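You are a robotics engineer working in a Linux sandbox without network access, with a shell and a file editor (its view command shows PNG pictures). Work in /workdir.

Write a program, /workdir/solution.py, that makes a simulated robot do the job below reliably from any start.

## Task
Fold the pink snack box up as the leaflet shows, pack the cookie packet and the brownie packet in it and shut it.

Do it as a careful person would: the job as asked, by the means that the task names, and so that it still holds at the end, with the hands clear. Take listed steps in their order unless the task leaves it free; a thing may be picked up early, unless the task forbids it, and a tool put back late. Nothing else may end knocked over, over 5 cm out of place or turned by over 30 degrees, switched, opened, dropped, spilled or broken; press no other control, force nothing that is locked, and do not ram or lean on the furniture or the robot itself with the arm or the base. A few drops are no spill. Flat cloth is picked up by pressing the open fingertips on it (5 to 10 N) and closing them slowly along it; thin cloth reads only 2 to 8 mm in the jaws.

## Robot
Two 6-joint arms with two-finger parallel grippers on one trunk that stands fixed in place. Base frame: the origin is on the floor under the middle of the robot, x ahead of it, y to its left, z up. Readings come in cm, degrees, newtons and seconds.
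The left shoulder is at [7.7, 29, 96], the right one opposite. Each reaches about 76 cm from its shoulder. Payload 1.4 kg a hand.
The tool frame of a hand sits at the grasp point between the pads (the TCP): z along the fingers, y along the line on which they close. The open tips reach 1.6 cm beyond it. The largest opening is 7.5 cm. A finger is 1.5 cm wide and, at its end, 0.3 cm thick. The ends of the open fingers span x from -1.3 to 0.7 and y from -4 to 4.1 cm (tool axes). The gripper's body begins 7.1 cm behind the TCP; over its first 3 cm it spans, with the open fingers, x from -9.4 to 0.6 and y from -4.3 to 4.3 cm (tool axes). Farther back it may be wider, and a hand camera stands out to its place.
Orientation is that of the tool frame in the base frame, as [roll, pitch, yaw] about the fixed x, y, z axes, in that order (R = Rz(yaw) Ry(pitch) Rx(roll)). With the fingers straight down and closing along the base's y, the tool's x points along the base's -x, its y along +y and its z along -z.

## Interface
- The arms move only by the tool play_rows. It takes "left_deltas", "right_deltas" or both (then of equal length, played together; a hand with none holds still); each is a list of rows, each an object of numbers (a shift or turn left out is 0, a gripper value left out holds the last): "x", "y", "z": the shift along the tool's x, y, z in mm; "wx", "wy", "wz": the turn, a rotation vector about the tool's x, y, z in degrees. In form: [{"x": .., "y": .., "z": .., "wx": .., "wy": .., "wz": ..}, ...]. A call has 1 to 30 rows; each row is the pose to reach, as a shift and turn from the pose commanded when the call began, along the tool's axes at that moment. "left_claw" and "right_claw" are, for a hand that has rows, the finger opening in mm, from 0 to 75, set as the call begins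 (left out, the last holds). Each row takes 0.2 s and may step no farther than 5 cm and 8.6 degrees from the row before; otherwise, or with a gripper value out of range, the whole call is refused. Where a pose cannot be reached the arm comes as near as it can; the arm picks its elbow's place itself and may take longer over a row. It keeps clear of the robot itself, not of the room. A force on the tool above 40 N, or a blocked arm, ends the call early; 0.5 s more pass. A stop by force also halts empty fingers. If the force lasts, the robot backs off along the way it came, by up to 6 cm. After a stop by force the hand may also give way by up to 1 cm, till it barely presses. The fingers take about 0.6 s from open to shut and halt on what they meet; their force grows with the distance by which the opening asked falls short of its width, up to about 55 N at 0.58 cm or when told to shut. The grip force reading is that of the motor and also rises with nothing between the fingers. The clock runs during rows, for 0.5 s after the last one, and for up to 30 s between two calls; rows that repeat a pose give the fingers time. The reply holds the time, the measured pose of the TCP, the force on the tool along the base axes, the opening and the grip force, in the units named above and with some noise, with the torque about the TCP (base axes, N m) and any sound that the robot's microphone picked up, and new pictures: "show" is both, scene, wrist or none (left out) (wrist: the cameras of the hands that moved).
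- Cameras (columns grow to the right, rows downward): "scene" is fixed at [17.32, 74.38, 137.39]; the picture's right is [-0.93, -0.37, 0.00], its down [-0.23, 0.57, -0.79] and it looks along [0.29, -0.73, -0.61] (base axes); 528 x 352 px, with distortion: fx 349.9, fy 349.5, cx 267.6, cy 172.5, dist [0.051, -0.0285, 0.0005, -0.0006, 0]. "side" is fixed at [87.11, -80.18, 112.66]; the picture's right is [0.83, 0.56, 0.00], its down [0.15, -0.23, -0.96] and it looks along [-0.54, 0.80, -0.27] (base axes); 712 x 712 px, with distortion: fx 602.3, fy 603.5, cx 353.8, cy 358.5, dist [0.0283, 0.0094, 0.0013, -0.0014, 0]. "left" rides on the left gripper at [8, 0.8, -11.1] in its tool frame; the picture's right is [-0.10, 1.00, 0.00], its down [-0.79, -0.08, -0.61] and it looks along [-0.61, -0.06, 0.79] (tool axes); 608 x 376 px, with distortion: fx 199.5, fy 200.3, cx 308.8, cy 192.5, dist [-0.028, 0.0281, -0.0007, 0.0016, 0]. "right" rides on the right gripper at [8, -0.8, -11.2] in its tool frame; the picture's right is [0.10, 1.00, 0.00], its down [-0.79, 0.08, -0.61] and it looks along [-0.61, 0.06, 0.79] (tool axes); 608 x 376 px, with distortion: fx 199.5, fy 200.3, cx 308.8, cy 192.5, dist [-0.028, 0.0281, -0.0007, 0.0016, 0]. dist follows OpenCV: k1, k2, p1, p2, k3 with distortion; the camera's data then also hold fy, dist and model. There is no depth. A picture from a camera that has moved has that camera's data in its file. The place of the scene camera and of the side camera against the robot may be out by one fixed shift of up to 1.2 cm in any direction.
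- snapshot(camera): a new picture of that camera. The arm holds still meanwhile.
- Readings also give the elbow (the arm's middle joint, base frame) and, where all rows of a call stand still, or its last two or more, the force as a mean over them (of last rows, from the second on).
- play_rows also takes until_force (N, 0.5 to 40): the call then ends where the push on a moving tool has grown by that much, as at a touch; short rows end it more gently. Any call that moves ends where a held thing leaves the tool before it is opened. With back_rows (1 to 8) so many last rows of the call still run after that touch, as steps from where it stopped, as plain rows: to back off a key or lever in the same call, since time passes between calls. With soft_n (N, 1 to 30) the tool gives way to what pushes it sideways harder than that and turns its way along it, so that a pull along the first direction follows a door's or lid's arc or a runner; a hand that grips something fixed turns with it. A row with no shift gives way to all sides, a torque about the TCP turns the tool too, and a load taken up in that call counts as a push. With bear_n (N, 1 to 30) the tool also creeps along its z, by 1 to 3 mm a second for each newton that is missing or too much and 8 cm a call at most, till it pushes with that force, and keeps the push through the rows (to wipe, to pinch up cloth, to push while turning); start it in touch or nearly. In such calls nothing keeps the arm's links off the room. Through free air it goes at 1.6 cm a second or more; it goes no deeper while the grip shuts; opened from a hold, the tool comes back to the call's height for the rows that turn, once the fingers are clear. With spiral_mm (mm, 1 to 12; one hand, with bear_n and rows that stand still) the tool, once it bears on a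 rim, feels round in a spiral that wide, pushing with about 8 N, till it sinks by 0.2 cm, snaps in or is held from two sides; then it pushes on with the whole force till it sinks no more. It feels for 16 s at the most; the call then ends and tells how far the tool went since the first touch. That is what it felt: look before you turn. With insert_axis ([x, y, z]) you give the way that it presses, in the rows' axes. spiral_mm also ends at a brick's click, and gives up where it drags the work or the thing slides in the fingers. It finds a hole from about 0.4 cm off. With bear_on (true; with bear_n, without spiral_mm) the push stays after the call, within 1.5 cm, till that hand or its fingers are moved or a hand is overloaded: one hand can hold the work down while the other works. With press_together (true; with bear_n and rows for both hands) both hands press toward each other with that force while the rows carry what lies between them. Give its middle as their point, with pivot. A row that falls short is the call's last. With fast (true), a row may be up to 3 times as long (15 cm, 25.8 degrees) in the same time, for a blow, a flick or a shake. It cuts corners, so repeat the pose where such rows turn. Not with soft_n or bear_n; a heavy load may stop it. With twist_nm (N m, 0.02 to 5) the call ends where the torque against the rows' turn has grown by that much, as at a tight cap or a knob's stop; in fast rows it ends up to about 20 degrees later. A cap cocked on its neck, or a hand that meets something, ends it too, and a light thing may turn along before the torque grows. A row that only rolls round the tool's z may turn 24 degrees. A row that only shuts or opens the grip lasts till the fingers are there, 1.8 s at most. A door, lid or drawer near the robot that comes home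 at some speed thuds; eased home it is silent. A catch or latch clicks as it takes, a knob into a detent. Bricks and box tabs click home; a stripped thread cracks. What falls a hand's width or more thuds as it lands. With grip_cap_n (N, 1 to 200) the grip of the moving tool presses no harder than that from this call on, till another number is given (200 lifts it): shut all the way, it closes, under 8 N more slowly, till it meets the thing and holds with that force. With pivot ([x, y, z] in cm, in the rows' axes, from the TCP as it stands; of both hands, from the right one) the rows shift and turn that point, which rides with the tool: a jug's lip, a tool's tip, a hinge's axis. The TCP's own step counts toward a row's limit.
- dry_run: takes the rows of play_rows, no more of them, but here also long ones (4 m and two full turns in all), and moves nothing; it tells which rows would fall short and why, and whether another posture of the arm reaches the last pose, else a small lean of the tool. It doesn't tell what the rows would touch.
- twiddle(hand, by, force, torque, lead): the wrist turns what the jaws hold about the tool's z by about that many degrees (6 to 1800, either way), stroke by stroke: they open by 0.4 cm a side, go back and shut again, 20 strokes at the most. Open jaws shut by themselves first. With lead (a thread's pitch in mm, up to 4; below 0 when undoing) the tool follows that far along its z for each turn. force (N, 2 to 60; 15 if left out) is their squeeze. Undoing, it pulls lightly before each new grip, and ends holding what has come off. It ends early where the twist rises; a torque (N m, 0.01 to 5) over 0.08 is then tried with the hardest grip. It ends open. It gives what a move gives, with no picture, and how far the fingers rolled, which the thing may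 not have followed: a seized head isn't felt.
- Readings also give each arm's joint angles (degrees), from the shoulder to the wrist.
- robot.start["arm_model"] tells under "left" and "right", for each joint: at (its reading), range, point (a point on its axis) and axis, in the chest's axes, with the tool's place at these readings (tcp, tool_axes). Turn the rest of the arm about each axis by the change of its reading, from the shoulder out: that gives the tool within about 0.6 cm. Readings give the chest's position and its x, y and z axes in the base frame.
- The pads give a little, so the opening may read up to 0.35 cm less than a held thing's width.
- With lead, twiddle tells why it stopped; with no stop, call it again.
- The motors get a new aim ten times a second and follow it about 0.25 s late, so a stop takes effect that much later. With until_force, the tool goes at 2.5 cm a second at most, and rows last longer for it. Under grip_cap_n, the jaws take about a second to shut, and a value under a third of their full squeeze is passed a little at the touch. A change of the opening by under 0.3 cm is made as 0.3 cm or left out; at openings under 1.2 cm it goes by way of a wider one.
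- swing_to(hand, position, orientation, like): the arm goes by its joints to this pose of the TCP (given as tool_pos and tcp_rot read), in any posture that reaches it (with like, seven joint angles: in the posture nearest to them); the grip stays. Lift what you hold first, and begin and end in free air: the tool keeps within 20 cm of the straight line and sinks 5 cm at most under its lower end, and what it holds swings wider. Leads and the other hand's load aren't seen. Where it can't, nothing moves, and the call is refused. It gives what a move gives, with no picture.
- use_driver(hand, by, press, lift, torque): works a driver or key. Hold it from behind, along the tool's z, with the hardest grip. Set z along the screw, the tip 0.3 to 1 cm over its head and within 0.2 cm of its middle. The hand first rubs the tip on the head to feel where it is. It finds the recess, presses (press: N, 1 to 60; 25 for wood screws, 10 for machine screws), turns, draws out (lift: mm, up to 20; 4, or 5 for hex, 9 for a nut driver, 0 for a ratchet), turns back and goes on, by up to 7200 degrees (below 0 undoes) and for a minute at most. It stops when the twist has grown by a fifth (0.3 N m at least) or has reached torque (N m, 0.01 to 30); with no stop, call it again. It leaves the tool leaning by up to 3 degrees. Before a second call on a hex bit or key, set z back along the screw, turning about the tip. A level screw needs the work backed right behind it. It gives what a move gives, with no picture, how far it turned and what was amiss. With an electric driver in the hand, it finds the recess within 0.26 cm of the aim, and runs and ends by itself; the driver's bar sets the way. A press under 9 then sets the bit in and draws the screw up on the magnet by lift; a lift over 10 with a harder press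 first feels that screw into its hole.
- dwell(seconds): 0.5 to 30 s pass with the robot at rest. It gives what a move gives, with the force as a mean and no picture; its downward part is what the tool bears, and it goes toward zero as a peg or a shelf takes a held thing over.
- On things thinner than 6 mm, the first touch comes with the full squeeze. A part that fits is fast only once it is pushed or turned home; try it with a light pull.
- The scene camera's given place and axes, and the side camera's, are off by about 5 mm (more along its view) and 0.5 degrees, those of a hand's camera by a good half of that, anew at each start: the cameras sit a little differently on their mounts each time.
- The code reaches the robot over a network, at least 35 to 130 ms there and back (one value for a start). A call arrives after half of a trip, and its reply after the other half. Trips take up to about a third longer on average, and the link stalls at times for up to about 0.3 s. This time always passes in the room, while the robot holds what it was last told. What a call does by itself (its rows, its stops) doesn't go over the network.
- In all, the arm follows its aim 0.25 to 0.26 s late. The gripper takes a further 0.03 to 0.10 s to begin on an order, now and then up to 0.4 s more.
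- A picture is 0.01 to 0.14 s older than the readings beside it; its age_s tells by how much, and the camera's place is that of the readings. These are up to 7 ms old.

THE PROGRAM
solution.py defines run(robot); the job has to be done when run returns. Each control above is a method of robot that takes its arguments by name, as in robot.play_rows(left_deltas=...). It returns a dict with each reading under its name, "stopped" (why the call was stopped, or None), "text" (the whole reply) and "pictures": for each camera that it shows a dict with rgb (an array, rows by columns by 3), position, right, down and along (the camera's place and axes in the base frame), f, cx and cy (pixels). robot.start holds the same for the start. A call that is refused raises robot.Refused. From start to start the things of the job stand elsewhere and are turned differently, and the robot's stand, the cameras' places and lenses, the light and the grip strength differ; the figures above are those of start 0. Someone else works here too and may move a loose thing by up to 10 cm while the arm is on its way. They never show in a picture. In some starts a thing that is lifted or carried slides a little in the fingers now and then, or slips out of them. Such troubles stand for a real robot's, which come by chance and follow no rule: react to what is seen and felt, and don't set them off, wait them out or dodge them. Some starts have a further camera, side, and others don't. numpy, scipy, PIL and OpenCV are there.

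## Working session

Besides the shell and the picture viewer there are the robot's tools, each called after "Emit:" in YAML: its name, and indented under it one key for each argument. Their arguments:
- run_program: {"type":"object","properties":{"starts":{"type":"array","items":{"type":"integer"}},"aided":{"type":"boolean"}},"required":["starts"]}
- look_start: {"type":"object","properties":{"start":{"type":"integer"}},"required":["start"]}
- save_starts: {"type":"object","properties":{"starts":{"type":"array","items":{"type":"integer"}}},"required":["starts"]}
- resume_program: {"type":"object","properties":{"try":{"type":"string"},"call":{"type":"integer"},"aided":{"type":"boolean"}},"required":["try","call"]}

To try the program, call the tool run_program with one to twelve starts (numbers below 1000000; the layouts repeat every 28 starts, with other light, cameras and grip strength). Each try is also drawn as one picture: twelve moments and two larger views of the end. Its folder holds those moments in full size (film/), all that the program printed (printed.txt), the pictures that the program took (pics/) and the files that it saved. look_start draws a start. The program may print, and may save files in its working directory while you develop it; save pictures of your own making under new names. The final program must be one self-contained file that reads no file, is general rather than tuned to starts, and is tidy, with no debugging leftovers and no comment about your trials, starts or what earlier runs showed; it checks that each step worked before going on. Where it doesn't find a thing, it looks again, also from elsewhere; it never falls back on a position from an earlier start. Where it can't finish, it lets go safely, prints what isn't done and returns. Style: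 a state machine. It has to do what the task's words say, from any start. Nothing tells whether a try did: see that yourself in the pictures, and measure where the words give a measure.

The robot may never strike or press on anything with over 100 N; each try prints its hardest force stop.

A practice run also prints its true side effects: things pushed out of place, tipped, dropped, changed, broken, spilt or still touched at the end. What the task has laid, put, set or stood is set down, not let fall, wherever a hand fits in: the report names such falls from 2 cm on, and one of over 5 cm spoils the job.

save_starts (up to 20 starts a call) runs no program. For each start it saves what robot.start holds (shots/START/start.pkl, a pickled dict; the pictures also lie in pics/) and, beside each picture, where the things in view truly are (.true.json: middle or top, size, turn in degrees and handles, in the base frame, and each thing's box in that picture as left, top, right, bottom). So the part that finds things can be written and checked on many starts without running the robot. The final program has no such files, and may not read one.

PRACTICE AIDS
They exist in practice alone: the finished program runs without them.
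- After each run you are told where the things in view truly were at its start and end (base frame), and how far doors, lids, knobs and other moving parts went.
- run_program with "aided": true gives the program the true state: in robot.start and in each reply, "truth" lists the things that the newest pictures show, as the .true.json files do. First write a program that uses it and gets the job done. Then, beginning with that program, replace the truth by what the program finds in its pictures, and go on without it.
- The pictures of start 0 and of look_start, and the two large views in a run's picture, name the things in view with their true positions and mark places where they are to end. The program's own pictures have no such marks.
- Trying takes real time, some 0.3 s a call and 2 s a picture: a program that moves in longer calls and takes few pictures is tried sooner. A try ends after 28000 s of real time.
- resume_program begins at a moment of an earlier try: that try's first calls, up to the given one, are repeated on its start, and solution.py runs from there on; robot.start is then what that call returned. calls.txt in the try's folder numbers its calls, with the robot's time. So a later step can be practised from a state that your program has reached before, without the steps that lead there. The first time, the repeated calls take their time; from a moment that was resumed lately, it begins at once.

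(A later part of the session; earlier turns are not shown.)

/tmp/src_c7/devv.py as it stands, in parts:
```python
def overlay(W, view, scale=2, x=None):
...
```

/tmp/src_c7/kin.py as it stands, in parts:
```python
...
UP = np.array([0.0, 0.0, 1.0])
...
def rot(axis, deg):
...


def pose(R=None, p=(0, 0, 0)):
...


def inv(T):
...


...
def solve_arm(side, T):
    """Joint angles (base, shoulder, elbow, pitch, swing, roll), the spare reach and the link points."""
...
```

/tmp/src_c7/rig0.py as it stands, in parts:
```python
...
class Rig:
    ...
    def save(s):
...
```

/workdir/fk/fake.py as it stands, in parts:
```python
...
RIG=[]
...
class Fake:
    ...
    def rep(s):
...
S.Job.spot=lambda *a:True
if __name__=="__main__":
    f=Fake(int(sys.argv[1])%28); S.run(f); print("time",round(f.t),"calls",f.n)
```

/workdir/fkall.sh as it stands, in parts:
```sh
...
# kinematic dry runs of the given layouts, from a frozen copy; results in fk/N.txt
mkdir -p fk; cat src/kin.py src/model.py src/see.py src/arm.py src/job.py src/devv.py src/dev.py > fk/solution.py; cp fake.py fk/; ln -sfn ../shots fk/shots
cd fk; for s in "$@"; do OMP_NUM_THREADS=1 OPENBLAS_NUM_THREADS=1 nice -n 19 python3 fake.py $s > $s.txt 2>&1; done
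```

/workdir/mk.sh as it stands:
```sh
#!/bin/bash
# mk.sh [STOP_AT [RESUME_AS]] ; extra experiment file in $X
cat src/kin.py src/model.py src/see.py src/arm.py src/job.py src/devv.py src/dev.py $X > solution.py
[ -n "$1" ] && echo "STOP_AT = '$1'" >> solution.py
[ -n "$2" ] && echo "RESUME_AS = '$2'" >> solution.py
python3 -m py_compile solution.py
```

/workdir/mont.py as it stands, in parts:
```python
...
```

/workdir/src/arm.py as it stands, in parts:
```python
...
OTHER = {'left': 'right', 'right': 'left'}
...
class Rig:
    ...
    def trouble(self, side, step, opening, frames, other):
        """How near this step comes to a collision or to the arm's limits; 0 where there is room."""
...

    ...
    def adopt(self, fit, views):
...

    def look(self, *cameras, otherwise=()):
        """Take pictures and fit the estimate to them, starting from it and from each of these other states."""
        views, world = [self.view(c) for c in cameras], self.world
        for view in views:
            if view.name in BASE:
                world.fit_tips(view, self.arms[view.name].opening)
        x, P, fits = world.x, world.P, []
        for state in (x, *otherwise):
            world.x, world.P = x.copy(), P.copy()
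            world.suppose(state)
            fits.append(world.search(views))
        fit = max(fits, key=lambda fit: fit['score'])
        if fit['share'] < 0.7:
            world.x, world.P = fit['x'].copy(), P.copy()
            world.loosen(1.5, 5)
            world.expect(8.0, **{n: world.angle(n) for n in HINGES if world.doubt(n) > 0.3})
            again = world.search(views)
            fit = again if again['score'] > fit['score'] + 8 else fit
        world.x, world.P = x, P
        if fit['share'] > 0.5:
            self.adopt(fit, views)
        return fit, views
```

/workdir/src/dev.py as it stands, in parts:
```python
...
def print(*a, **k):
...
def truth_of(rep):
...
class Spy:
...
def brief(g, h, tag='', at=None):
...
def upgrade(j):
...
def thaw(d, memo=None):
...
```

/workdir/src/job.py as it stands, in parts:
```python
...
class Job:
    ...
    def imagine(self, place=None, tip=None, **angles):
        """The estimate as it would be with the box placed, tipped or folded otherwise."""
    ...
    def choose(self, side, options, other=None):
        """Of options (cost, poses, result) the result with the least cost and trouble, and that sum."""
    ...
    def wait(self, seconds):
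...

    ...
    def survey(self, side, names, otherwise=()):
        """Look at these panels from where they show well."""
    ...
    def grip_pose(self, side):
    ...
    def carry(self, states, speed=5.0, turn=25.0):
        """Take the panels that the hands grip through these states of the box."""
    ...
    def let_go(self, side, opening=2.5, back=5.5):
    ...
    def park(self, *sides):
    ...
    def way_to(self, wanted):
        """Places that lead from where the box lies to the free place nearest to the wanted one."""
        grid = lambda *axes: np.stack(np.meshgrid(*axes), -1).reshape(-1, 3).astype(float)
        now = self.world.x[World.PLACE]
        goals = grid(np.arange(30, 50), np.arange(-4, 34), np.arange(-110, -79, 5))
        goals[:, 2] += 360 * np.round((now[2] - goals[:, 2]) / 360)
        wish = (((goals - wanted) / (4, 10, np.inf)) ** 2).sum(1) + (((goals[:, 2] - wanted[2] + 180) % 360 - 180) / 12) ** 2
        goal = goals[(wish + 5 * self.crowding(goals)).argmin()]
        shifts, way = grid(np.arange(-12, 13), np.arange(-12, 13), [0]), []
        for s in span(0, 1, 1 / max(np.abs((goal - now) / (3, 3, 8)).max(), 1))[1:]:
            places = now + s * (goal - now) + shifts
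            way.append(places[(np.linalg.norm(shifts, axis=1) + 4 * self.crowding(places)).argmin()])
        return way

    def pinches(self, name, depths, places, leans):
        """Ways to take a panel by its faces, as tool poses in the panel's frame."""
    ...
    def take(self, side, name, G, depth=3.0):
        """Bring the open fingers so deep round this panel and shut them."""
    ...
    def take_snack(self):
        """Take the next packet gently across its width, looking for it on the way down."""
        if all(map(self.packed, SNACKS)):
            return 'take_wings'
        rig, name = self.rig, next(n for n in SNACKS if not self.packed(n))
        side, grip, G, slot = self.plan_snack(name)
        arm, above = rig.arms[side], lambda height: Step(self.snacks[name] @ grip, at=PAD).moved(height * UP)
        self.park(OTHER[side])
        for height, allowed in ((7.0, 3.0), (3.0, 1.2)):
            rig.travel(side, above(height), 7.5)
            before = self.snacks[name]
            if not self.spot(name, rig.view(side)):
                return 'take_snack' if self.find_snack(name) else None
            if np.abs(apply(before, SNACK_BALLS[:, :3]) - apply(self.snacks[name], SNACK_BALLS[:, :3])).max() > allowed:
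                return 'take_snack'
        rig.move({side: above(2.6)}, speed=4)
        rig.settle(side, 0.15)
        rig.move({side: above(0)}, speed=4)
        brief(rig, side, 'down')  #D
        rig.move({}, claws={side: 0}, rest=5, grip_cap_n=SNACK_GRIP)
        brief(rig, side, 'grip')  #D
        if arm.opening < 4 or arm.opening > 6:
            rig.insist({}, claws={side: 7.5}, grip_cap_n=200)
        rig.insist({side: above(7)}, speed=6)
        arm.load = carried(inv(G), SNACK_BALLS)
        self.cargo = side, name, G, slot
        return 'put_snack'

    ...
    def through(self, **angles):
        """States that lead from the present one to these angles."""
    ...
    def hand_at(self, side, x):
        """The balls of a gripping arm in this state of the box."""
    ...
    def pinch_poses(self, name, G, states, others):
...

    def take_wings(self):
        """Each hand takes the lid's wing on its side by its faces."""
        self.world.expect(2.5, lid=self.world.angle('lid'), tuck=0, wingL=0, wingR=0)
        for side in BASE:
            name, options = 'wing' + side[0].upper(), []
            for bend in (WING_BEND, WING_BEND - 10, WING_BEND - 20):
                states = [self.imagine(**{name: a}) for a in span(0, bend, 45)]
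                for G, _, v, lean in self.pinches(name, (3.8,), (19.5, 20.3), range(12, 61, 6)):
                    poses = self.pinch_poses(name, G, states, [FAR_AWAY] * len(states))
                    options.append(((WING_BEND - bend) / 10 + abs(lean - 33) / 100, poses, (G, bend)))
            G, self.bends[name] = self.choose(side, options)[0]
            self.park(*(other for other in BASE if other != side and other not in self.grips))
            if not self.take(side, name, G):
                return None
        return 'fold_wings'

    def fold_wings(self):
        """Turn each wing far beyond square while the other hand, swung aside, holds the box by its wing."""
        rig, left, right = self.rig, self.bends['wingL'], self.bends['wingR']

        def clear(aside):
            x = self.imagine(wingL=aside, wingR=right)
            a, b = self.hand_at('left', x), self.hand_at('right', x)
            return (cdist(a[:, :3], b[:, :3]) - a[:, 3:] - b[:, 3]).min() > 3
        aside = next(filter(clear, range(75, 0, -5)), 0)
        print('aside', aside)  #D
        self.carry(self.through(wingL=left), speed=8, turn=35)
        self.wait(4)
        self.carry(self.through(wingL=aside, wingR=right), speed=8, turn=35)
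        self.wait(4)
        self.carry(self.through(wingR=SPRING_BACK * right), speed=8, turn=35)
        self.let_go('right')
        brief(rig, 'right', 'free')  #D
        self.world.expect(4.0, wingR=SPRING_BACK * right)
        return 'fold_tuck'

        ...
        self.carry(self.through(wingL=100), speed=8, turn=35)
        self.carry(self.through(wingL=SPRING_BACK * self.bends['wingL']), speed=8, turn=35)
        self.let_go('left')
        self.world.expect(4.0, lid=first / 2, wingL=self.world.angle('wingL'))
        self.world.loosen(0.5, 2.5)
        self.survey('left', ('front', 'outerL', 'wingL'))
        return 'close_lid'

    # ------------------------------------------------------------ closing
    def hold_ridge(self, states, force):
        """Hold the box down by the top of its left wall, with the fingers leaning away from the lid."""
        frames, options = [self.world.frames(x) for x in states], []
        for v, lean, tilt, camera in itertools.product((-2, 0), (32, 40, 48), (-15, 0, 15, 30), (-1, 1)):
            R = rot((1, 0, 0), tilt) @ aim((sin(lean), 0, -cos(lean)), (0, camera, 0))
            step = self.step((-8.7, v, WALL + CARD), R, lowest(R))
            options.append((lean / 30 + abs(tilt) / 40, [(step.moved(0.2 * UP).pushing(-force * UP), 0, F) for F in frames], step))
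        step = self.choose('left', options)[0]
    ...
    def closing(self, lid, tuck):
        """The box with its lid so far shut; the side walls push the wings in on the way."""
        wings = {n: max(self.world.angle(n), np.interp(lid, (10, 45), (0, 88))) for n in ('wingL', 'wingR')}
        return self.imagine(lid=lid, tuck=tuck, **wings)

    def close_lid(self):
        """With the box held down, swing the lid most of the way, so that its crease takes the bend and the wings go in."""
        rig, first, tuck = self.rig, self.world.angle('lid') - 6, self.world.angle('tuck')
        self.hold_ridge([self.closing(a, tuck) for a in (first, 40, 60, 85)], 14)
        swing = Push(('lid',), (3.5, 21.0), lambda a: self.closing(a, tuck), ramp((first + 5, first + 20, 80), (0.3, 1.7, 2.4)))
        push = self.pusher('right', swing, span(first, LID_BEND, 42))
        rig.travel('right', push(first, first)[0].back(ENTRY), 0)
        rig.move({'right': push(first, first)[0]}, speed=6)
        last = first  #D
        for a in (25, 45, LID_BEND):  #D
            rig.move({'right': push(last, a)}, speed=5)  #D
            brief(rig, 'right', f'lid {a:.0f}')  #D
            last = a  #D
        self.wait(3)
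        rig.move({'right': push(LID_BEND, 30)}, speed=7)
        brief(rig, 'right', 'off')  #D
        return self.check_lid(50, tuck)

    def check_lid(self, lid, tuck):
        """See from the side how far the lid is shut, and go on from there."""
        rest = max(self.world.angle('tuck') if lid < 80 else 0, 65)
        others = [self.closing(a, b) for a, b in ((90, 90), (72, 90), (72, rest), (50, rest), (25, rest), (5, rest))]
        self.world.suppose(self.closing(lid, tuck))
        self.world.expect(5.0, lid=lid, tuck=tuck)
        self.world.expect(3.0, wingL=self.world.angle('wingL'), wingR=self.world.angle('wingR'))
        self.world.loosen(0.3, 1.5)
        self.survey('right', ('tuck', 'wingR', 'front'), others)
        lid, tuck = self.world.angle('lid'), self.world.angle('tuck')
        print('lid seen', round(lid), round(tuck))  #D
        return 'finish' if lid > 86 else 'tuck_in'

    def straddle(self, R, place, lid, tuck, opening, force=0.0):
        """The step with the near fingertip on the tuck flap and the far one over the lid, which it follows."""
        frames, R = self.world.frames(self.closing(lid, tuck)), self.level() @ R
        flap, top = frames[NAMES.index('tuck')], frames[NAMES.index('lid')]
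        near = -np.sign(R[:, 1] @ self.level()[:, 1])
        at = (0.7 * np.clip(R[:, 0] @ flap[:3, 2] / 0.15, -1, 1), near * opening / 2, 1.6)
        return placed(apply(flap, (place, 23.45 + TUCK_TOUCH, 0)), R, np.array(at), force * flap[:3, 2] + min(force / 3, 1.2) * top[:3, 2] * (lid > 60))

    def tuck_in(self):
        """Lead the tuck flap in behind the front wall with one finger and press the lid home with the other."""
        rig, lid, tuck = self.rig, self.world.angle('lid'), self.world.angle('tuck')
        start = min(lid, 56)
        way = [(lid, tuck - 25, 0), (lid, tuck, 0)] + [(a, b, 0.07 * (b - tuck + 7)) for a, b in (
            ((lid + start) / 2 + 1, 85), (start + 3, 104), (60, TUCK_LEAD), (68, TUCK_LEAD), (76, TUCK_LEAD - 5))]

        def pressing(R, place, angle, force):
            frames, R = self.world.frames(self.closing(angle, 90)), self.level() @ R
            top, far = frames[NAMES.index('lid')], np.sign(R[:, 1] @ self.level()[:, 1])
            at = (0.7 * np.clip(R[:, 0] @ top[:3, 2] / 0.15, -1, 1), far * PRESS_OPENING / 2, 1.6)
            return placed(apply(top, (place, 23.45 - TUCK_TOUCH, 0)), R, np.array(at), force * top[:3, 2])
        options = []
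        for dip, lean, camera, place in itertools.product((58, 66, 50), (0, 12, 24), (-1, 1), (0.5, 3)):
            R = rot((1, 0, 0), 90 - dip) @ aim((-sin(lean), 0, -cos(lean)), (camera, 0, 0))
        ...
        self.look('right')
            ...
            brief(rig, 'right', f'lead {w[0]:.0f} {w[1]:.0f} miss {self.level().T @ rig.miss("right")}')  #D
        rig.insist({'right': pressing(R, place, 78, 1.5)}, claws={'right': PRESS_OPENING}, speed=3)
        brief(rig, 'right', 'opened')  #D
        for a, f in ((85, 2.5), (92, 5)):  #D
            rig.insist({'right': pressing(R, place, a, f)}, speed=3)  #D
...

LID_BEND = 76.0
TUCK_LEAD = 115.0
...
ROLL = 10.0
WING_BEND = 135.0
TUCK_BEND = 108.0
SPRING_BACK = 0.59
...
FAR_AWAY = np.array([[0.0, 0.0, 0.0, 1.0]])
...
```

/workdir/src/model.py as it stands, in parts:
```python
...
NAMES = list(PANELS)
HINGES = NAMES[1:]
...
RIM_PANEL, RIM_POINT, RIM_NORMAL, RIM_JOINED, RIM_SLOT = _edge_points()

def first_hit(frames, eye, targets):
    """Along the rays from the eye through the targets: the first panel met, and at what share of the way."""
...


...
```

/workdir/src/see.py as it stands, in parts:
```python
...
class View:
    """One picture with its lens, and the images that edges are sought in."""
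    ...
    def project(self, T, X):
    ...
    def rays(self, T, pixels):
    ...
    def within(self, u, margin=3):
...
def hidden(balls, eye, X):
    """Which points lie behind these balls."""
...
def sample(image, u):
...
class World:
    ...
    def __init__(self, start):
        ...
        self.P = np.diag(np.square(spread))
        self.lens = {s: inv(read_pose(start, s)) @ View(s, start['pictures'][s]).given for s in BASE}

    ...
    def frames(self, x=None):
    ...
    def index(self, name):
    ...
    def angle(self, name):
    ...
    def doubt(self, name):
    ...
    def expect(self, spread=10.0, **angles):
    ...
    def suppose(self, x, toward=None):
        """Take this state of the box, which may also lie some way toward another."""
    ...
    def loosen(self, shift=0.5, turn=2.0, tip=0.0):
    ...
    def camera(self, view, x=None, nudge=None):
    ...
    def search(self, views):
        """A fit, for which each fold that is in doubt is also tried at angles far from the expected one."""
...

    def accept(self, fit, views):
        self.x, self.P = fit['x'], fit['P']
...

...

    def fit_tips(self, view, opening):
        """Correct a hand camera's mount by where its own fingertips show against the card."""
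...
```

```bash
cd /workdir; python3 - <<'E'
p='src/job.py'; s=open(p).read()
a=s.index("    def take_wings(self):"); b=s.index("    # ------------------------------------------------------------ closing")
s=s[:a]+'''    def take_wing(self, side):
        """Take the lid's wing on this side by its faces, so that the hand can bring the lid far down with it."""
        name, options = 'wing' + side[0].upper(), []
        for last in LID_CARRY:
            states = [self.world.x, self.imagine(**{name: 50}), self.imagine(**{name: WING_BEND})]
            states += [self.imagine(lid=a, tuck=64, wingL=WING_BEND, wingR=WING_BEND) for a in (20, last)]
            others = [self.hand_at(OTHER[side], x) if OTHER[side] in self.grips else FAR_AWAY for x in states]
            for G, _, _, lean in self.pinches(name, (3.7,), (20.0, 20.6), range(30, 67, 6)):
                options.append(((LID_CARRY[0] - last) / 10 + lean / 200, self.pinch_poses(name, G, states, others), (G, last)))
        G, self.bends[side] = self.choose(side, options)[0]
        print('wing', G[:3, 2:].T, G[:3, 0], self.bends[side])  #D
        return self.take(side, name, G)

    def fold_tuck(self):
        """The left hand holds the lid by its wing while the right hand turns the tuck flap over."""
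        rig, options = self.rig, []
        self.world.expect(2.5, **{n: self.world.angle(n) for n in ('lid', 'tuck', 'wingL', 'wingR')})
        self.park('right')
        if not self.take_wing('left'):
            return None
        for first, last, wing in itertools.product((30, 20, 10), (0, -8, -15), (60, 40, 20, 0)):
            states = [self.imagine(lid=first + s * (last - first), tuck=s * TUCK_BEND, wingL=wing) for s in (0, 0.35, 0.7, 1)]
            others, k = [self.hand_at('left', x) for x in states], NAMES.index('wingL')
            cost = max(rig.trouble('left', F[k] @ self.grip_pose('left'), 0.3, F, FAR_AWAY) for F in map(self.world.frames, states[::3]))
            for G, _, _, _ in self.pinches('tuck', (3.8,), (-3, 0, 3), range(0, 61, 12)):
                options.append((cost + first / 100 - last / 30 - wing / 120, self.pinch_poses('tuck', G, states, others), (G, first, last, wing)))
        G, first, last, wing = self.choose('right', options)[0]
        print('tuck', G[:3, 2:].T, first, last, wing)  #D
        self.carry(self.through(lid=first, wingL=wing), speed=8, turn=35)
        self.world.expect(3.0, lid=first - 3)
        self.world.loosen(0.4, 1.5)
        if not self.take('right', 'tuck', G):
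            return None
        self.carry(self.through(lid=last, tuck=TUCK_BEND), speed=8, turn=35)
        self.wait(2)
        self.carry(self.through(lid=first / 2, tuck=SPRING_BACK * TUCK_BEND), speed=8, turn=35)
        self.let_go('right')
        self.world.expect(4.0, lid=first / 2, tuck=SPRING_BACK * TUCK_BEND)
        self.world.loosen(0.8, 2.5)
        self.survey('right', ('wingR', 'outerR', 'front'))
        return 'fold_wings'

    def fold_wings(self):
        """Both hands turn the wings square and bring the lid down by them, till the side walls keep them so."""
        if not self.take_wing('right'):
            return None
        last = min(self.bends.values())
        self.carry(self.through(lid=8, wingL=WING_BEND, wingR=WING_BEND), speed=8, turn=35)
        self.carry(self.through(lid=last))
        self.wait(4)
        self.let_go('right')
        self.let_go('left')
        brief(self.rig, 'left', 'free')  #D
        self.world.suppose(self.closing(last - 10, self.world.angle('tuck')))
        self.world.expect(5.0, lid=last - 10)
        self.world.loosen(0.5, 2)
        self.survey('left', ('front', 'outerL', 'wingL'), [self.imagine(lid=18, wingL=55, wingR=55)])
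        return 'tuck_in' if self.world.angle('lid') > 26 else None

'''+s[b:]
a=s.index("    def close_lid(self):"); b=s.index("    def check_lid(self")
s=s[:a]+s[b:]
s=s.replace("np.interp(lid, (10, 45), (0, 88))","np.interp(lid, (10, 25, 45), (0, 82, 88))")
s=s.replace("{n: max(self.world.angle(n), np.interp(lid, (10, 25, 45), (0, 82, 88))) for","{n: np.interp(lid, (18, 25, 45), (55, 82, 88)) for")
s=s.replace('''        start = min(lid, 56)
        way = [(lid, tuck - 25, 0), (lid, tuck, 0)] + [(a, b, 0.07 * (b - tuck + 7)) for a, b in (
            ((lid + start) / 2 + 1, 85), (start + 3, 104), (60, TUCK_LEAD), (68, TUCK_LEAD), (76, TUCK_LEAD - 5))]
''','''        start = min(lid, 54)
        way = [(lid, tuck - 25, 0), (lid, tuck, 0)] + [(a, b, 0.07 * (b - tuck + 7)) for a, b in (
            ((lid + start) / 2 + 1, 85), (start + 3, 104), (58, TUCK_LEAD), (68, TUCK_LEAD), (76, TUCK_LEAD - 5))]
        self.hold_ridge([self.closing(a, tuck) for a in (lid, 60, 85)], 14)
''')
s=s.replace("min(force / 3, 1.2) * top[:3, 2] * (lid > 60))","np.interp(lid, (48, 58), (0, 2.8)) * top[:3, 2] * (force > 0))")
s=s.replace("pressing(R, place, 78, 1.5)","pressing(R, place, 78, 2.5)").replace("((85, 2.5), (92, 5))","((85, 3.5), (92, 6))")
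s=s.replace("'take_wings'","'fold_tuck'").replace("WING_BEND = 135.0","WING_BEND = 97.0").replace("LID_BEND = 76.0","LID_CARRY = (55, 50, 45, 40)")
open(p,'w').write(s)

p='src/see.py'; s=open(p).read()
s=s.replace('''    def fit_tips(self, view, opening):''','''    def hunt(self, views, reach=12, turn=30):
        """The estimate with the box shifted and turned so that it covers the most pink in these views."""
        F = (inv(pose(rot(UP, self.x[self.PLACE][2]), (*self.x[self.PLACE][:2], 0))) @ self.frames())[FACE_PANEL]
        X = np.einsum('nij,nj->ni', F[:, :3, :3], FACE_POINT) + F[:, :3, 3]
        evidence, x = [], self.x.copy()
        for view in views:
            T = self.camera(view)
            pixels = np.stack(np.meshgrid(*(np.arange(4, n, 8) for n in view.size)), -1)
            covered = hidden(view.balls, T[:3, 3], T[:3, 3] + 70 * view.rays(T, pixels)).reshape(pixels.shape[:2])
            covered = cv2.resize(covered.astype(np.float32), tuple(view.size.tolist()))
            evidence.append((view, T, cv2.GaussianBlur(view.pink - (1 - view.pink) * (1 - covered), (0, 0), 2)))
        for shift, twist in ((reach, turn), (reach / 5, turn / 4)):
            places = x[self.PLACE] + grid(*[np.linspace(-shift, shift, 13)] * 2, np.linspace(-twist, twist, 9))
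            P = (X @ (1, 1j, 0)) * np.exp(1j * np.radians(places[:, 2:])) + (places[:, :2] @ (1, 1j))[:, None]
            P, score = np.stack(np.broadcast_arrays(P.real, P.imag, X[:, 2]), -1), 0
            for view, T, image in evidence:
                u = view.project(T, P)
                score = score + (sample(image, u) * view.within(u, 1)).mean(1)
            x[self.PLACE] = places[(score - 0.02 * np.abs((places - x[self.PLACE]) / (reach, reach, turn)).sum(1)).argmax()]
        return x

    def fit_tips(self, view, opening):''')
open(p,'w').write(s)
p='src/model.py'; s=open(p).read()
s=s.replace('''def first_hit(''','''def _face_points():
    """Points on the panels' faces, just inside their rims: panel and place."""
    keep = np.nonzero(~RIM_SLOT)[0][::3]
    return RIM_PANEL[keep], RIM_POINT[keep] - 0.3 * RIM_NORMAL[keep]


FACE_PANEL, FACE_POINT = _face_points()


def first_hit(''')
open(p,'w').write(s)
p='src/kin.py'; s=open(p).read()
print(s[:2600])
E
```

```text
import collections
import functools
import itertools
import math
import time

import cv2
import numpy as np
from scipy.spatial.distance import cdist
from scipy.spatial.transform import Rotation

UP = np.array([0.0, 0.0, 1.0])


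def unit(v):
    v = np.asarray(v, float)
    return v / np.linalg.norm(v)


def cos(deg):
    return math.cos(math.radians(deg))


def sin(deg):
    return math.sin(math.radians(deg))


def cross(a, b):
    return np.array([a[1] * b[2] - a[2] * b[1], a[2] * b[0] - a[0] * b[2], a[0] * b[1] - a[1] * b[0]])


def rot(axis, deg):
    return Rotation.from_rotvec(unit(axis) * math.radians(deg)).as_matrix()


def pose(R=None, p=(0, 0, 0)):
    T = np.eye(4)
    if R is not None:
        T[:3, :3] = R
    T[:3, 3] = p
    return T


def inv(T):
    return pose(T[:3, :3].T, -T[:3, :3].T @ T[:3, 3])


def apply(T, P):
    return np.asarray(P, float) @ T[:3, :3].T + T[:3, 3]


def turn_of(R):
    return np.degrees(Rotation.from_matrix(R).as_rotvec())


def from_turn(w):
    return Rotation.from_rotvec(np.radians(w)).as_matrix()


def aim(z, x):
    """Tool axes with the fingers along z and the camera side as near to x as may be."""
    z = unit(z)
    x = unit(np.asarray(x, float) - z * np.dot(x, z))
    return np.column_stack([x, cross(z, x), z])


def blend(A, B, s):
    R = A[:3, :3] @ from_turn(s * turn_of(A[:3, :3].T @ B[:3, :3]))
    return pose(R, A[:3, 3] + s * (B[:3, 3] - A[:3, 3]))


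BASE = {'left': np.array([6.0, 30.0, 96.0]), 'right': np.array([6.0, -30.0, 96.0])}
UPPER, FORE, FORE_BEND, LINK4, LINK6, TOOL_OFF = 26.4, 25.22, 13.77, 7.4, 16.65, 4.4
LIMITS = np.array([[-148, 173], [-88, 118], [2, 175], [-88, 88], [2, 178], [-118, 118]], float)


def solve_arm(side, T):
    """Joint angles (base, shoulder, elbow, pitch, swing, roll), the spare reach and the link points."""
    x, z, p = T[:3, 0], T[:3, 2], T[:3, 3]
    W = p - TOOL_OFF * x - LINK6 * z - BASE[side]
    a = math.atan2(W[1], W[0])
    r = np.array([math.cos(a), math.sin(a), 0.0])
    n = np.array([-r[1], r[0], 0.0])
    swing = math.asin(np.clip(z @ n, -1, 1))
    dip = math.atan2(-z[2], z @ r)
    d = math.cos(dip) * r - math.sin(dip) * UP
    P = W - LINK4 * d - 2.0 * r
    u, v = P @ r, P[2]
    L = math.hypot(u, v)
    spare = UPPER + FORE - L
    c = np.clip((L * L - UPPER ** 2 - FORE ** 2) / (2 * UPPER * FORE), -1, 1)
    bend = math.acos(c)
    lean = math.atan2(u, v) - math.atan2(FORE * math.sin(bend), UPPER + FORE * c)
    q2, q3 = math.degrees(lean), math.degrees(bend) + FORE_BEND
    q4 = math.degrees(dip) + 90 - q2 - q3
    x0 = cross(n, d)
    q6 = math.d
```

```bash
cd /workdir; python3 - <<'E'
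p='src/kin.py'; s=open(p).read()
s=s.replace('''def rot(axis, deg):''','''def grid(*axes):
    return np.stack(np.meshgrid(*axes), -1).reshape(-1, len(axes)).astype(float)


def rot(axis, deg):''')
open(p,'w').write(s)
p='src/job.py'; s=open(p).read()
s=s.replace("        grid = lambda *axes: np.stack(np.meshgrid(*axes), -1).reshape(-1, 3).astype(float)\n","")
open(p,'w').write(s)
p='src/arm.py'; s=open(p).read()
a=s.index("        x, P, fits = world.x, world.P, []")
s=s[:a]+'''        fit = world.recognise(views, otherwise)
        if fit['share'] > 0.5:
            self.adopt(fit, views)
        return fit, views
'''
open(p,'w').write(s)
p='src/see.py'; s=open(p).read()
s=s.replace('''    def accept(self, fit, views):''','''    def recognise(self, views, otherwise):
        """The best fit that starts from the estimate or one of these other states; if it is poor, from farther off."""
        x, P = self.x, self.P

        def attempt(state, loose=False, lost=False):
            self.x, self.P = x.copy(), P.copy()
            self.suppose(state)
            if lost:
                self.x = self.hunt(views)
            if loose:
                self.loosen(1.5, 5)
                self.expect(8.0, **{n: self.angle(n) for n in HINGES if self.doubt(n) > 0.3})
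            return self.search(views)
        score = operator.itemgetter('score')
        fit = max((attempt(state) for state in (x, *otherwise)), key=score)
        for enough, states, lost in ((0.7, [fit['x']], False), (0.62, (x, *otherwise), True)):
            if fit['share'] < enough:
                again = max((attempt(state, True, lost) for state in states), key=score)
                fit = again if again['score'] > fit['score'] + 8 else fit
        self.x, self.P = x, P
        return fit

    def accept(self, fit, views):''')
open(p,'w').write(s)
p='src/kin.py'; s=open(p).read()
s=s.replace("import math\n","import math\nimport operator\n")
open(p,'w').write(s)
E
./mk.sh; cat > relook.py <<'E'
# relook.py RUN N [name=angle ...]: redo a look from a log, starting at the estimate just before it
import pickle, sys, time, glob, numpy as np, solution as S
from PIL import Image
def load(run): return {e['n']:e for e in pickle.load(open(glob.glob(f'runs/{run}_*/log.pkl')[0] if '/' not in run else run,'rb'))}
def setup(log,n):
    e=log[n]; name=list(e['pictures'])[0]; st=next(iter(log.values()))
    ck=sorted(glob.glob(f"runs/{sys.argv[1]}_*/ck_*.pkl"))[0]; W=S.thaw(pickle.load(open(ck,'rb'))[2]).world
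    W.x=e['x'].copy(); W.P=e['P'].astype(float); v=S.View(name,e['pictures'][name]); v.balls=e['balls']
    if name in S.BASE: v.joints=S.solve_arm(name,v.given@S.inv(W.lens[name]))[0]
    return W,v
if __name__=='__main__':
    log=load(sys.argv[1]); fs=[]
    for n in sys.argv[2].split(','):
        W,v=setup(log,int(n)); others=[]
        for a in sys.argv[3:]:
            x=W.x.copy()
            for kv in a.split(','): k,val=kv.split('='); x[W.index(k)]=float(val)
            others.append(x)
        t=time.time(); f=W.recognise([v],others); W.accept(f,[v]); tr=S.truth_of(log[int(n)])
        print(n,round(f['share'],2),round(f['score']),round(f['seen'].sum()),W.x[W.PLACE],tr['box']['centre'],tr['box']['yaw'],{k:round(W.angle(k)) for k in S.HINGES if W.doubt(k)>0.4},round(time.time()-t,1))
        Image.fromarray(S.overlay(W,v,1)).save(f'v/r{n}.jpg')
E
python3 relook.py 029 318,321,339 lid=18,tuck=65,wingL=65,wingR=65 lid=50,tuck=65;  python3 relook.py 028 261,267,269,274,285,313,325 lid=10,tuck=65,wingL=65,wingR=65; cat > t14.py <<'E'
import pickle, sys, os, time
ck,state0=sys.argv[1:3]
sys.argv=['x','25']
import fake, solution as S, numpy as np
state,n,job=pickle.load(open(ck,'rb')); job=S.thaw(job); S.upgrade(job); state=state0
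f=fake.Fake(25); 
for h,a in job.rig.arms.items(): f.T[h]=a.command
s=S.Spy(f); job.rig.robot=s; s.rig=job.rig; fake.RIG.append(job.rig); job.rig.take(f.rep())
while state:
    t=time.time(); state=getattr(job,state)(); print(state, round(f.t), round(time.time()-t))
E
TR=0.3 python3 t14.py runs/027_start25/ck_258_take_snack.pkl fold_tuck
```

```text
318 0.85 111 144 [  40.93    3.03 -102.07] [40.5, 3.3, 76.1] -102.0 {'tuck': 64, 'wingR': 69, 'wingL': 65} 23.6
321 0.61 26 68 [  45.37    7.64 -105.26] [39.8, 3.7, 76.1] -106.0 {'lid': 85, 'tuck': 31, 'wingR': 88, 'wingL': 40} 21.1
339 0.33 5 144 [ 45.61   3.66 -89.07] [40.6, 4.0, 76.1] -108.0 {'lid': 10, 'tuck': 59, 'wingR': 65, 'wingL': 63} 26.1
261 0.79 78 108 [ 43.99   4.64 -90.35] [43.4, 4.8, 76.1] -90.0 {'lid': 1, 'tuck': 1, 'wingR': 0, 'wingL': -1} 0.7
267 0.78 66 94 [ 43.89   4.49 -91.03] [43.4, 4.8, 76.2] -90.0 {'lid': 1, 'tuck': 1, 'wingR': 0, 'wingL': 0} 1.7
269 0.65 52 101 [ 44.01   4.48 -90.81] [43.4, 4.8, 76.1] -90.0 {'lid': 1, 'tuck': 1, 'wingR': 4, 'wingL': 0} 3.7
274 0.85 74 96 [ 44.03   4.53 -90.3 ] [43.5, 4.7, 76.2] -90.0 {'lid': 1, 'tuck': 1, 'wingR': -4, 'wingL': 0} 2.0
285 0.89 62 75 [ 44.53   4.51 -92.06] [44.1, 4.6, 76.2] -92.0 {'lid': 22, 'tuck': -3, 'wingR': 71, 'wingL': 70} 1.5
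313 0.81 65 93 [ 45.9    3.76 -88.84] [45.3, 4.0, 76.1] -88.0 {'tuck': 61, 'wingR': 71, 'wingL': 75} 0.6
325 0.74 77 123 [ 45.96   3.79 -88.76] [45.3, 3.9, 76.1] -88.0 {'lid': 5, 'tuck': 57, 'wingR': 68, 'wingL': 70} 8.7
 plan take_wing l cost 3.3 worst 0/7 1.6 strain 0.0 ball 19 gap -0.3 tuck [-43  28 152 -76 137 -15]
wing [[  0.67  -0.74   0.  ]
 [-11.39  20.6    0.13]] [-0.74 -0.67  0.  ] 40
tuck [[-0.59 -0.81  0.  ]
 [ 0.   27.25  0.13]] 10 -15 60
fold_wings 33 7
 plan take_wing r cost 3.4 worst 2/7 1.6 strain 0.0 ball 43 gap -0.3 tuck [42 28 96 23 57 40]
wing [[-0.67 -0.74  0.  ]
 [11.39 20.6   0.13]] [ 0.74 -0.67  0.  ] 40
call 30 arms gap 3.3 table 0.3 shelf 4.5 packets 5.4
call 32 arms gap 3.3 table 0.3 shelf 4.5 packets 5.4
call 33 arms gap 3.5 table 0.3 shelf 4.1 packets 5.4
call 34 arms gap 3.9 table 0.3 shelf 4.1 packets 5.2
call 35 arms gap 2.1 table 0.4 shelf 1.7 packets 5.3
tuck_in 59 2
lead [ 0.    0.53 -0.85] [1. 0. 0.] 0.5
lid seen 89 90
finish 94 4
None 112 0
```

```bash
cd /workdir; sed -i 's/^LID_CARRY = .*/LID_CARRY = (46, 42, 38, 34)/; s/^WING_BEND = .*/WING_BEND = 95.0/' src/job.py; ./mk.sh "" fold_tuck; TR=0.3 python3 t14.py runs/027_start25/ck_258_take_snack.pkl fold_tuck; (for i in $(seq 1 60); do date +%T; top -b -n1 | sed -n '3p;8,10p'; sleep 15; done > /tmp/load.txt 2>&1 &)
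```

```text
 plan take_wing l cost 2.6 worst 0/7 2.3 strain 0.0 ball 18 gap -0.5 tuck [-43  31 153 -81 135 -13]
wing [[  0.59  -0.81   0.  ]
 [-11.39  20.6    0.13]] [-0.81 -0.59  0.  ] 46
tuck [[-0.59 -0.81  0.  ]
 [ 0.   27.25  0.13]] 10 -15 60
fold_wings 33 9
 plan take_wing r cost 2.3 worst 2/7 1.6 strain 0.0 ball 43 gap -0.3 tuck [42 27 97 21 58 37]
wing [[-0.67 -0.74  0.  ]
 [11.39 20.6   0.13]] [ 0.74 -0.67  0.  ] 42
tuck_in 59 2
lead [ 0.    0.53 -0.85] [1. 0. 0.] 0.5
lid seen 89 90
finish 94 6
None 112 0
```

Emit:
resume_program:
  try: "027_start25"
  call: 258
  aided: true

```text
start 25: the program ran to its end; ended at 635 s after 19 calls; force stops 0; side effects: snack box left dust is still touched; picture: runs/030_start25/film.png
truly, at the start (base frame, cm): pink snack box middle [45.2, 7.1, 76.1], turned -106.0 degrees; cookie packet middle [60.1, -20.4, 77.6], turned -130.0 degrees; pink snack box inside top [45.6, 7.0, 76.3], turned -106.0 degrees; brownie packet middle [54.5, -27.2, 77.6], turned -130.0 degrees; pink snack box front wall middle [36.8, 9.5, 76.1], turned to 0.0 degrees (shut 90.0, open 0.0); pink snack box right front ear middle [33.8, -1.3, 76.1], turned to -0.0 degrees (shut 90.0, open 0.0); pink snack box left front ear middle [39.9, 20.3, 76.1], turned to -0.0 degrees (shut 90.0, open 0.0); pink snack box right outer wall middle [42.1, -3.9, 76.1], turned to 0.0 degrees (shut 90.0, open 0.0); pink snack box right wall top middle [41.2, -6.8, 76.1], turned to 0.0 degrees (shut 90.0, open 0.0); pink snack box left outer wall middle [48.3, 18.2, 76.1], turned to 0.0 degrees (shut 90.0, open 0.0); pink snack box right inner wall middle [40.4, -9.6, 76.1], turned to 0.0 degrees (shut 90.0, open 0.0); pink snack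 box left wall top middle [49.2, 21.1, 76.1], turned to 0.0 degrees (shut 90.0, open 0.0); pink snack box back wall middle [53.7, 4.7, 76.1], turned to -0.0 degrees (shut 90.0, open 0.0); pink snack box left inner wall middle [50.0, 23.9, 76.1], turned to 0.0 degrees (shut 90.0, open 0.0); pink snack box right back ear middle [50.5, -6.0, 76.1], turned to 0.0 degrees (shut 90.0, open 0.0); pink snack box left back ear middle [56.6, 15.5, 76.1], turned to 0.0 degrees (shut 90.0, open 0.0)
truly, at the end (base frame, cm): pink snack box middle [49.7, 2.8, 76.8], turned -53.0 degrees; cookie packet middle [52.2, 0.4, 78.2], turned -50.0 degrees; pink snack box inside top [50.0, 3.0, 76.9], turned -53.0 degrees; brownie packet middle [48.0, 6.4, 77.7], turned -53.0 degrees; pink snack box left lid wing middle [47.3, 13.9, 87.4], turned to 20.4 degrees (shut 90.0, open 0.0); pink snack box tuck flap middle [52.5, 6.6, 96.2], turned to -0.7 degrees (shut 90.0, open 0.0); pink snack box left wall top middle [44.3, 9.9, 81.5], turned to 84.4 degrees (shut 90.0, open 0.0); pink snack box lid middle [53.5, 6.7, 88.0], turned to 6.1 degrees (shut 90.0, open 0.0); pink snack box left outer wall middle [44.2, 10.0, 78.8], turned to 89.5 degrees (shut 90.0, open 0.0); pink snack box left inner wall middle [44.7, 9.4, 79.0], turned to 94.8 degrees (shut 90.0, open 0.0); pink snack box left front ear middle [41.7, 7.6, 78.7], turned to 89.5 degrees (shut 90.0, open 0.0); pink snack box right lid wing middle [59.3, -1.0, 88.8], turned to 1.3 degrees (shut 90.0, open 0.0); pink snack box back wall middle [54.5, 6.6, 79.4], turned to 90.4 degrees (shut 90.0, open 0.0); pink snack box right wall top middle [54.6, -3.7, 82.7], turned to 83.7 degrees (shut 90.0, open 0.0); pink snack box front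 wall middle [44.6, -0.8, 79.4], turned to 89.5 degrees (shut 90.0, open 0.0); pink snack box right inner wall middle [54.4, -3.5, 80.1], turned to 95.5 degrees (shut 90.0, open 0.0)
truly, parts that move: pink snack box front wall turns from 90 (shut) to 0 (open) degrees: 0 at the start, 0 to 89.5 on the way, 89.5 at the end; pink snack box right front ear turns from 90 (shut) to 0 (open) degrees: -0 at the start, -0 to 89.5 on the way, 89.5 at the end; pink snack box left front ear turns from 90 (shut) to 0 (open) degrees: -0 at the start, -0 to 89.5 on the way, 89.5 at the end; pink snack box right outer wall turns from 90 (shut) to 0 (open) degrees: 0 at the start, 0 to 89.5 on the way, 89.5 at the end; pink snack box right wall top turns from 90 (shut) to 0 (open) degrees: 0 at the start, 0 to 83.7 on the way, 83.7 at the end; pink snack box left outer wall turns from 90 (shut) to 0 (open) degrees: 0 at the start, 0 to 89.5 on the way, 89.5 at the end; pink snack box right inner wall turns from 90 (shut) to 0 (open) degrees: 0 at the start, 0 to 95.5 on the way, 95.5 at the end; pink snack box left wall top turns from 90 (shut) to 0 (open) degrees: 0 at the start, 0 to 84.4 on the way, 84.4 at the end
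```

```bash
cd /workdir; cat runs/030_start25/out.txt; head -24 /tmp/load.txt | cut -c1-110; r=runs/030_start25; python3 mont.py 3 500 $r/o*.jpg
```

```text
resume /workdir/runs/027_start25/ck_258_take_snack.key 0.11
 plan take_wing l cost 2.6 worst 0/7 2.3 strain 0.0 ball 18 gap -0.5 tuck [-43  31 153 -81 135 -13]
wing [[  0.59  -0.81   0.  ]
 [-11.39  20.6    0.13]] [-0.81 -0.59  0.  ] 46
261 look  l 0.82 n90 d 0.8,-0.1,-0.8  
264 round l -11.5,6.5,14.9 F 1,0,-1 w 2.48 F=89 B=89 tuck=-1 tR=84 iR=96 wR=1 efL=90 oL=90 tL=84 iL=95 co=44.1,1.2,77.3,-87 br=44.4,8.5,77.3,-90 box=43.4,4.8,-90
265 shut l -11.5,6.5,14.9 F 1,0,-1 w 0.2 wL=1 co=44.2,1.3,77.3,-88 br=44.6,8.6,77.3,-91 box=43.6,4.9,-91
266 look  l 0.82 n102 d 0.6,-0.2,-0.8  
tuck [[-0.59 -0.81  0.  ]
 [ 0.   27.25  0.13]] 10 -15 60
267 carried l -10.1,1.3,14.6 F 1,3,-3 w 0.2 B=90 lid=6 wL=20 co=52.0,0.4,78.2,-51,t4 br=47.9,6.4,77.7,-53,t4 box=49.5,2.8,-53,t4,z76.7
269 look  r 0.20 n62 d -5.4,1.9,-38.8 wL=60/20 
274 round r 0.0,4.7,21.8 F -1,0,-1 w 2.6 oR=90 co=52.2,0.4,78.2,-50,t4 br=48.0,6.4,77.7,-53,t4 box=49.6,2.8,-53,t4,z76.8
275 shut r 0.0,4.8,21.6 F -0,-0,-1 w 0.0 F=90
276 look  r 0.22 n68 d -5.4,1.9,-38.8 wL=60/20 
== 277 t635 -> None F=90 B=90 lid=6 tuck=-1 tR=84 iR=96 wR=1 efL=90 oL=90 tL=84 iL=95 wL=20 co=52.2,0.4,78.2,-50,t4 br=48.0,6.4,77.7,-53,t4 box=49.7,2.8,-53,t4,z76.8
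22:24:26
%Cpu(s):  2.3 us,  2.3 sy,  0.0 ni, 90.7 id,  0.0 wa,  0.0 hi,  0.0 si,  4.7 st 
  443 root      20   0   35864  18516   5556 S   4.9   0.5   5:55.35 python3.13
 7678 agent     20   0    8484   5572   3316 R   4.9   0.1   0:00.01 top
    1 root      10 -10   68024  13956   9900 S   0.0   0.3   1:55.91 process_a+
22:24:41
%Cpu(s):  0.0 us,  0.0 sy,  0.0 ni, 97.5 id,  0.0 wa,  0.0 hi,  0.0 si,  2.5 st 
    1 root      10 -10   68024  13956   9900 S   0.0   0.3   1:55.95 process_a+
    2 root      20   0       0      0      0 S   0.0   0.0   0:00.01 kthreadd
    3 root      20   0       0      0      0 S   0.0   0.0   0:00.00 pool_work+
22:24:56
%Cpu(s):  0.0 us,  2.4 sy,  0.0 ni, 97.6 id,  0.0 wa,  0.0 hi,  0.0 si,  0.0 st 
    1 root      10 -10   68024  13956   9900 S   0.0   0.3   1:55.99 process_a+
    2 root      20   0       0      0      0 S   0.0   0.0   0:00.01 kthreadd
    3 root      20   0       0      0      0 S   0.0   0.0   0:00.00 pool_work+
22:25:12
%Cpu(s): 50.0 us,  2.4 sy,  0.0 ni, 47.6 id,  0.0 wa,  0.0 hi,  0.0 si,  0.0 st 
 7703 agent     20   0  398712  86840  46064 R  98.8   2.1   0:01.76 python3.13
    1 root      10 -10   68832  14508   9900 S   0.0   0.4   1:56.06 process_a+
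    2 root      20   0       0      0      0 S   0.0   0.0   0:00.01 kthreadd
22:25:27
%Cpu(s):  2.3 us,  2.3 sy,  0.0 ni, 90.9 id,  0.0 wa,  0.0 hi,  0.0 si,  4.5 st 
    1 root      10 -10   69156  14864   9900 S   0.0   0.4   1:56.10 process_a+
    2 root      20   0       0      0      0 S   0.0   0.0   0:00.01 kthreadd
```

View /workdir/v/a.png

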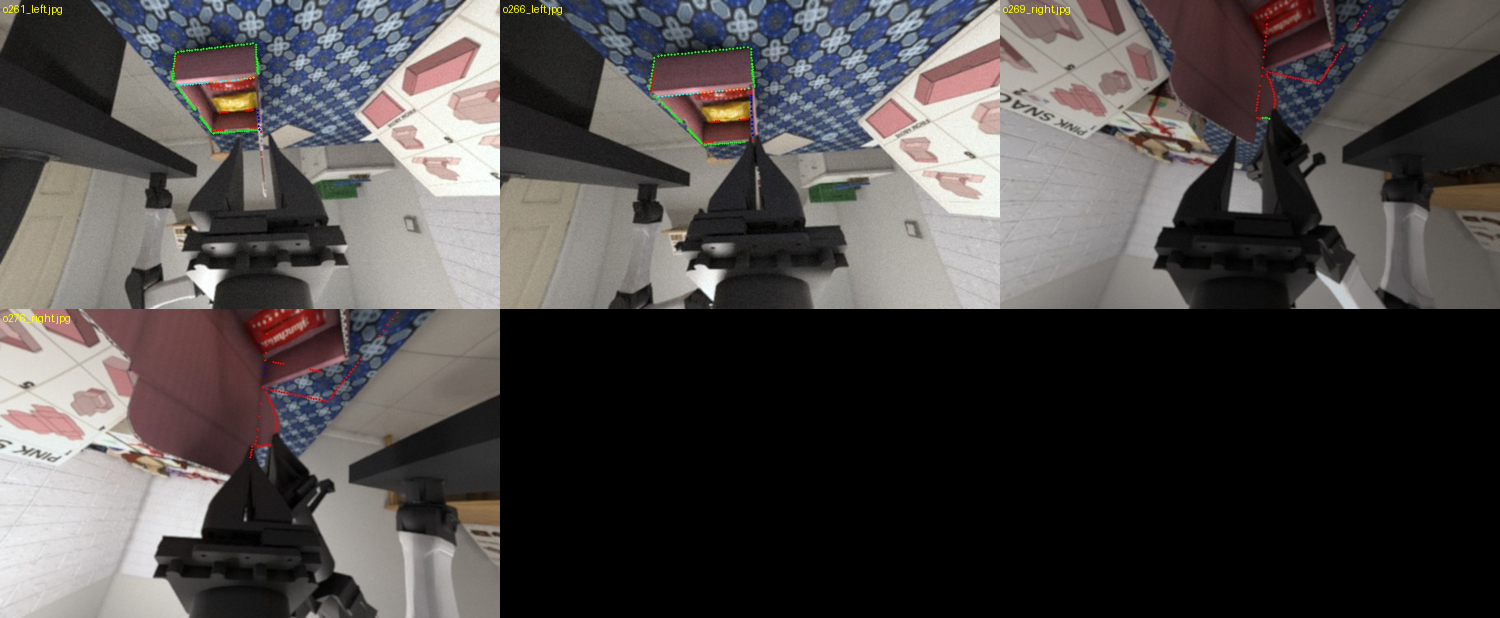

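```bash
cd /workdir; python3 - <<'E'
p='src/job.py'; s=open(p).read()
s=s.replace("for first, last, wing in itertools.product((30, 20, 10), (0, -8, -15), (60, 40, 20, 0)):","for first, last in itertools.product((30, 20, 10), (0, -8, -15)):")
s=s.replace("tuck=s * TUCK_BEND, wingL=wing) for","tuck=s * TUCK_BEND) for")
s=s.replace("- last / 30 - wing / 120, self.pinch_poses('tuck', G, states, others), (G, first, last, wing)))","- last / 30, self.pinch_poses('tuck', G, states, others), (G, first, last)))")
s=s.replace("G, first, last, wing = self.choose('right', options)[0]","G, first, last = self.choose('right', options)[0]").replace("G[:3, 2:].T, first, last, wing)","G[:3, 2:].T, first, last)")
s=s.replace("self.carry(self.through(lid=first, wingL=wing), speed=8, turn=35)","self.carry(self.through(lid=first))")
open(p,'w').write(s)
p='src/see.py'; s=open(p).read()
s=s.replace("reach=12, turn=30","reach=12, turn=44")
open(p,'w').write(s)
E
./mk.sh "" fold_tuck; TR=0.3 python3 t14.py runs/027_start25/ck_258_take_snack.pkl fold_tuck
```

```text
 plan take_wing l cost 2.6 worst 0/7 2.3 strain 0.0 ball 18 gap -0.5 tuck [-43  31 153 -81 135 -13]
wing [[  0.59  -0.81   0.  ]
 [-11.39  20.6    0.13]] [-0.81 -0.59  0.  ] 46
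 plan fold_tuck r cost 11.2 worst 0/6 2.2 strain 2.0 ball 8 gap 0.0 tuck [ 54  56 109 -84  61 -98]
tuck [[-0.41 -0.91  0.  ]
 [-3.   27.25  0.13]] 20 -8
fold_wings 32 3
 plan take_wing r cost 2.3 worst 2/7 1.6 strain 0.0 ball 43 gap -0.3 tuck [ 44  24 104  12  55  37]
wing [[-0.67 -0.74  0.  ]
 [11.39 20.6   0.13]] [ 0.74 -0.67  0.  ] 42
tuck_in 59 2
lead [ 0.    0.53 -0.85] [1. 0. 0.] 0.5
lid seen 89 90
finish 94 5
None 112 0
```

```bash
cd /workdir; python3 - <<'E'
p='src/job.py'; s=open(p).read()
s=s.replace("tuck=s * TUCK_BEND) for","tuck=s * TUCK_BEND, wingL=s * WING_EASE) for")
s=s.replace("map(self.world.frames, states[::3]))","map(self.world.frames, states))")
s=s.replace("self.through(lid=last, tuck=TUCK_BEND)","self.through(lid=last, tuck=TUCK_BEND, wingL=WING_EASE)")
s=s.replace("self.through(lid=first / 2, tuck=SPRING_BACK * TUCK_BEND)","self.through(lid=first / 2, tuck=SPRING_BACK * TUCK_BEND, wingL=SPRING_BACK * WING_EASE)")
s=s.replace("TUCK_BEND = 108.0","WING_EASE = 65.0\nTUCK_BEND = 108.0")
open(p,'w').write(s)
E
./mk.sh "" fold_tuck; TR=0.3 python3 t14.py runs/027_start25/ck_258_take_snack.pkl fold_tuck
```

```text
 plan take_wing l cost 2.6 worst 0/7 2.3 strain 0.0 ball 18 gap -0.5 tuck [-43  31 153 -81 135 -13]
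wing [[  0.59  -0.81   0.  ]
 [-11.39  20.6    0.13]] [-0.81 -0.59  0.  ] 46
tuck [[-0.59 -0.81  0.  ]
 [ 0.   27.25  0.13]] 10 -15
fold_wings 32 3
 plan take_wing r cost 2.3 worst 2/7 1.6 strain 0.0 ball 43 gap -0.3 tuck [42 27 97 21 58 37]
wing [[-0.67 -0.74  0.  ]
 [11.39 20.6   0.13]] [ 0.74 -0.67  0.  ] 42
tuck_in 57 2
lead [ 0.    0.53 -0.85] [1. 0. 0.] 0.5
lid seen 89 90
finish 92 5
None 110 0
```

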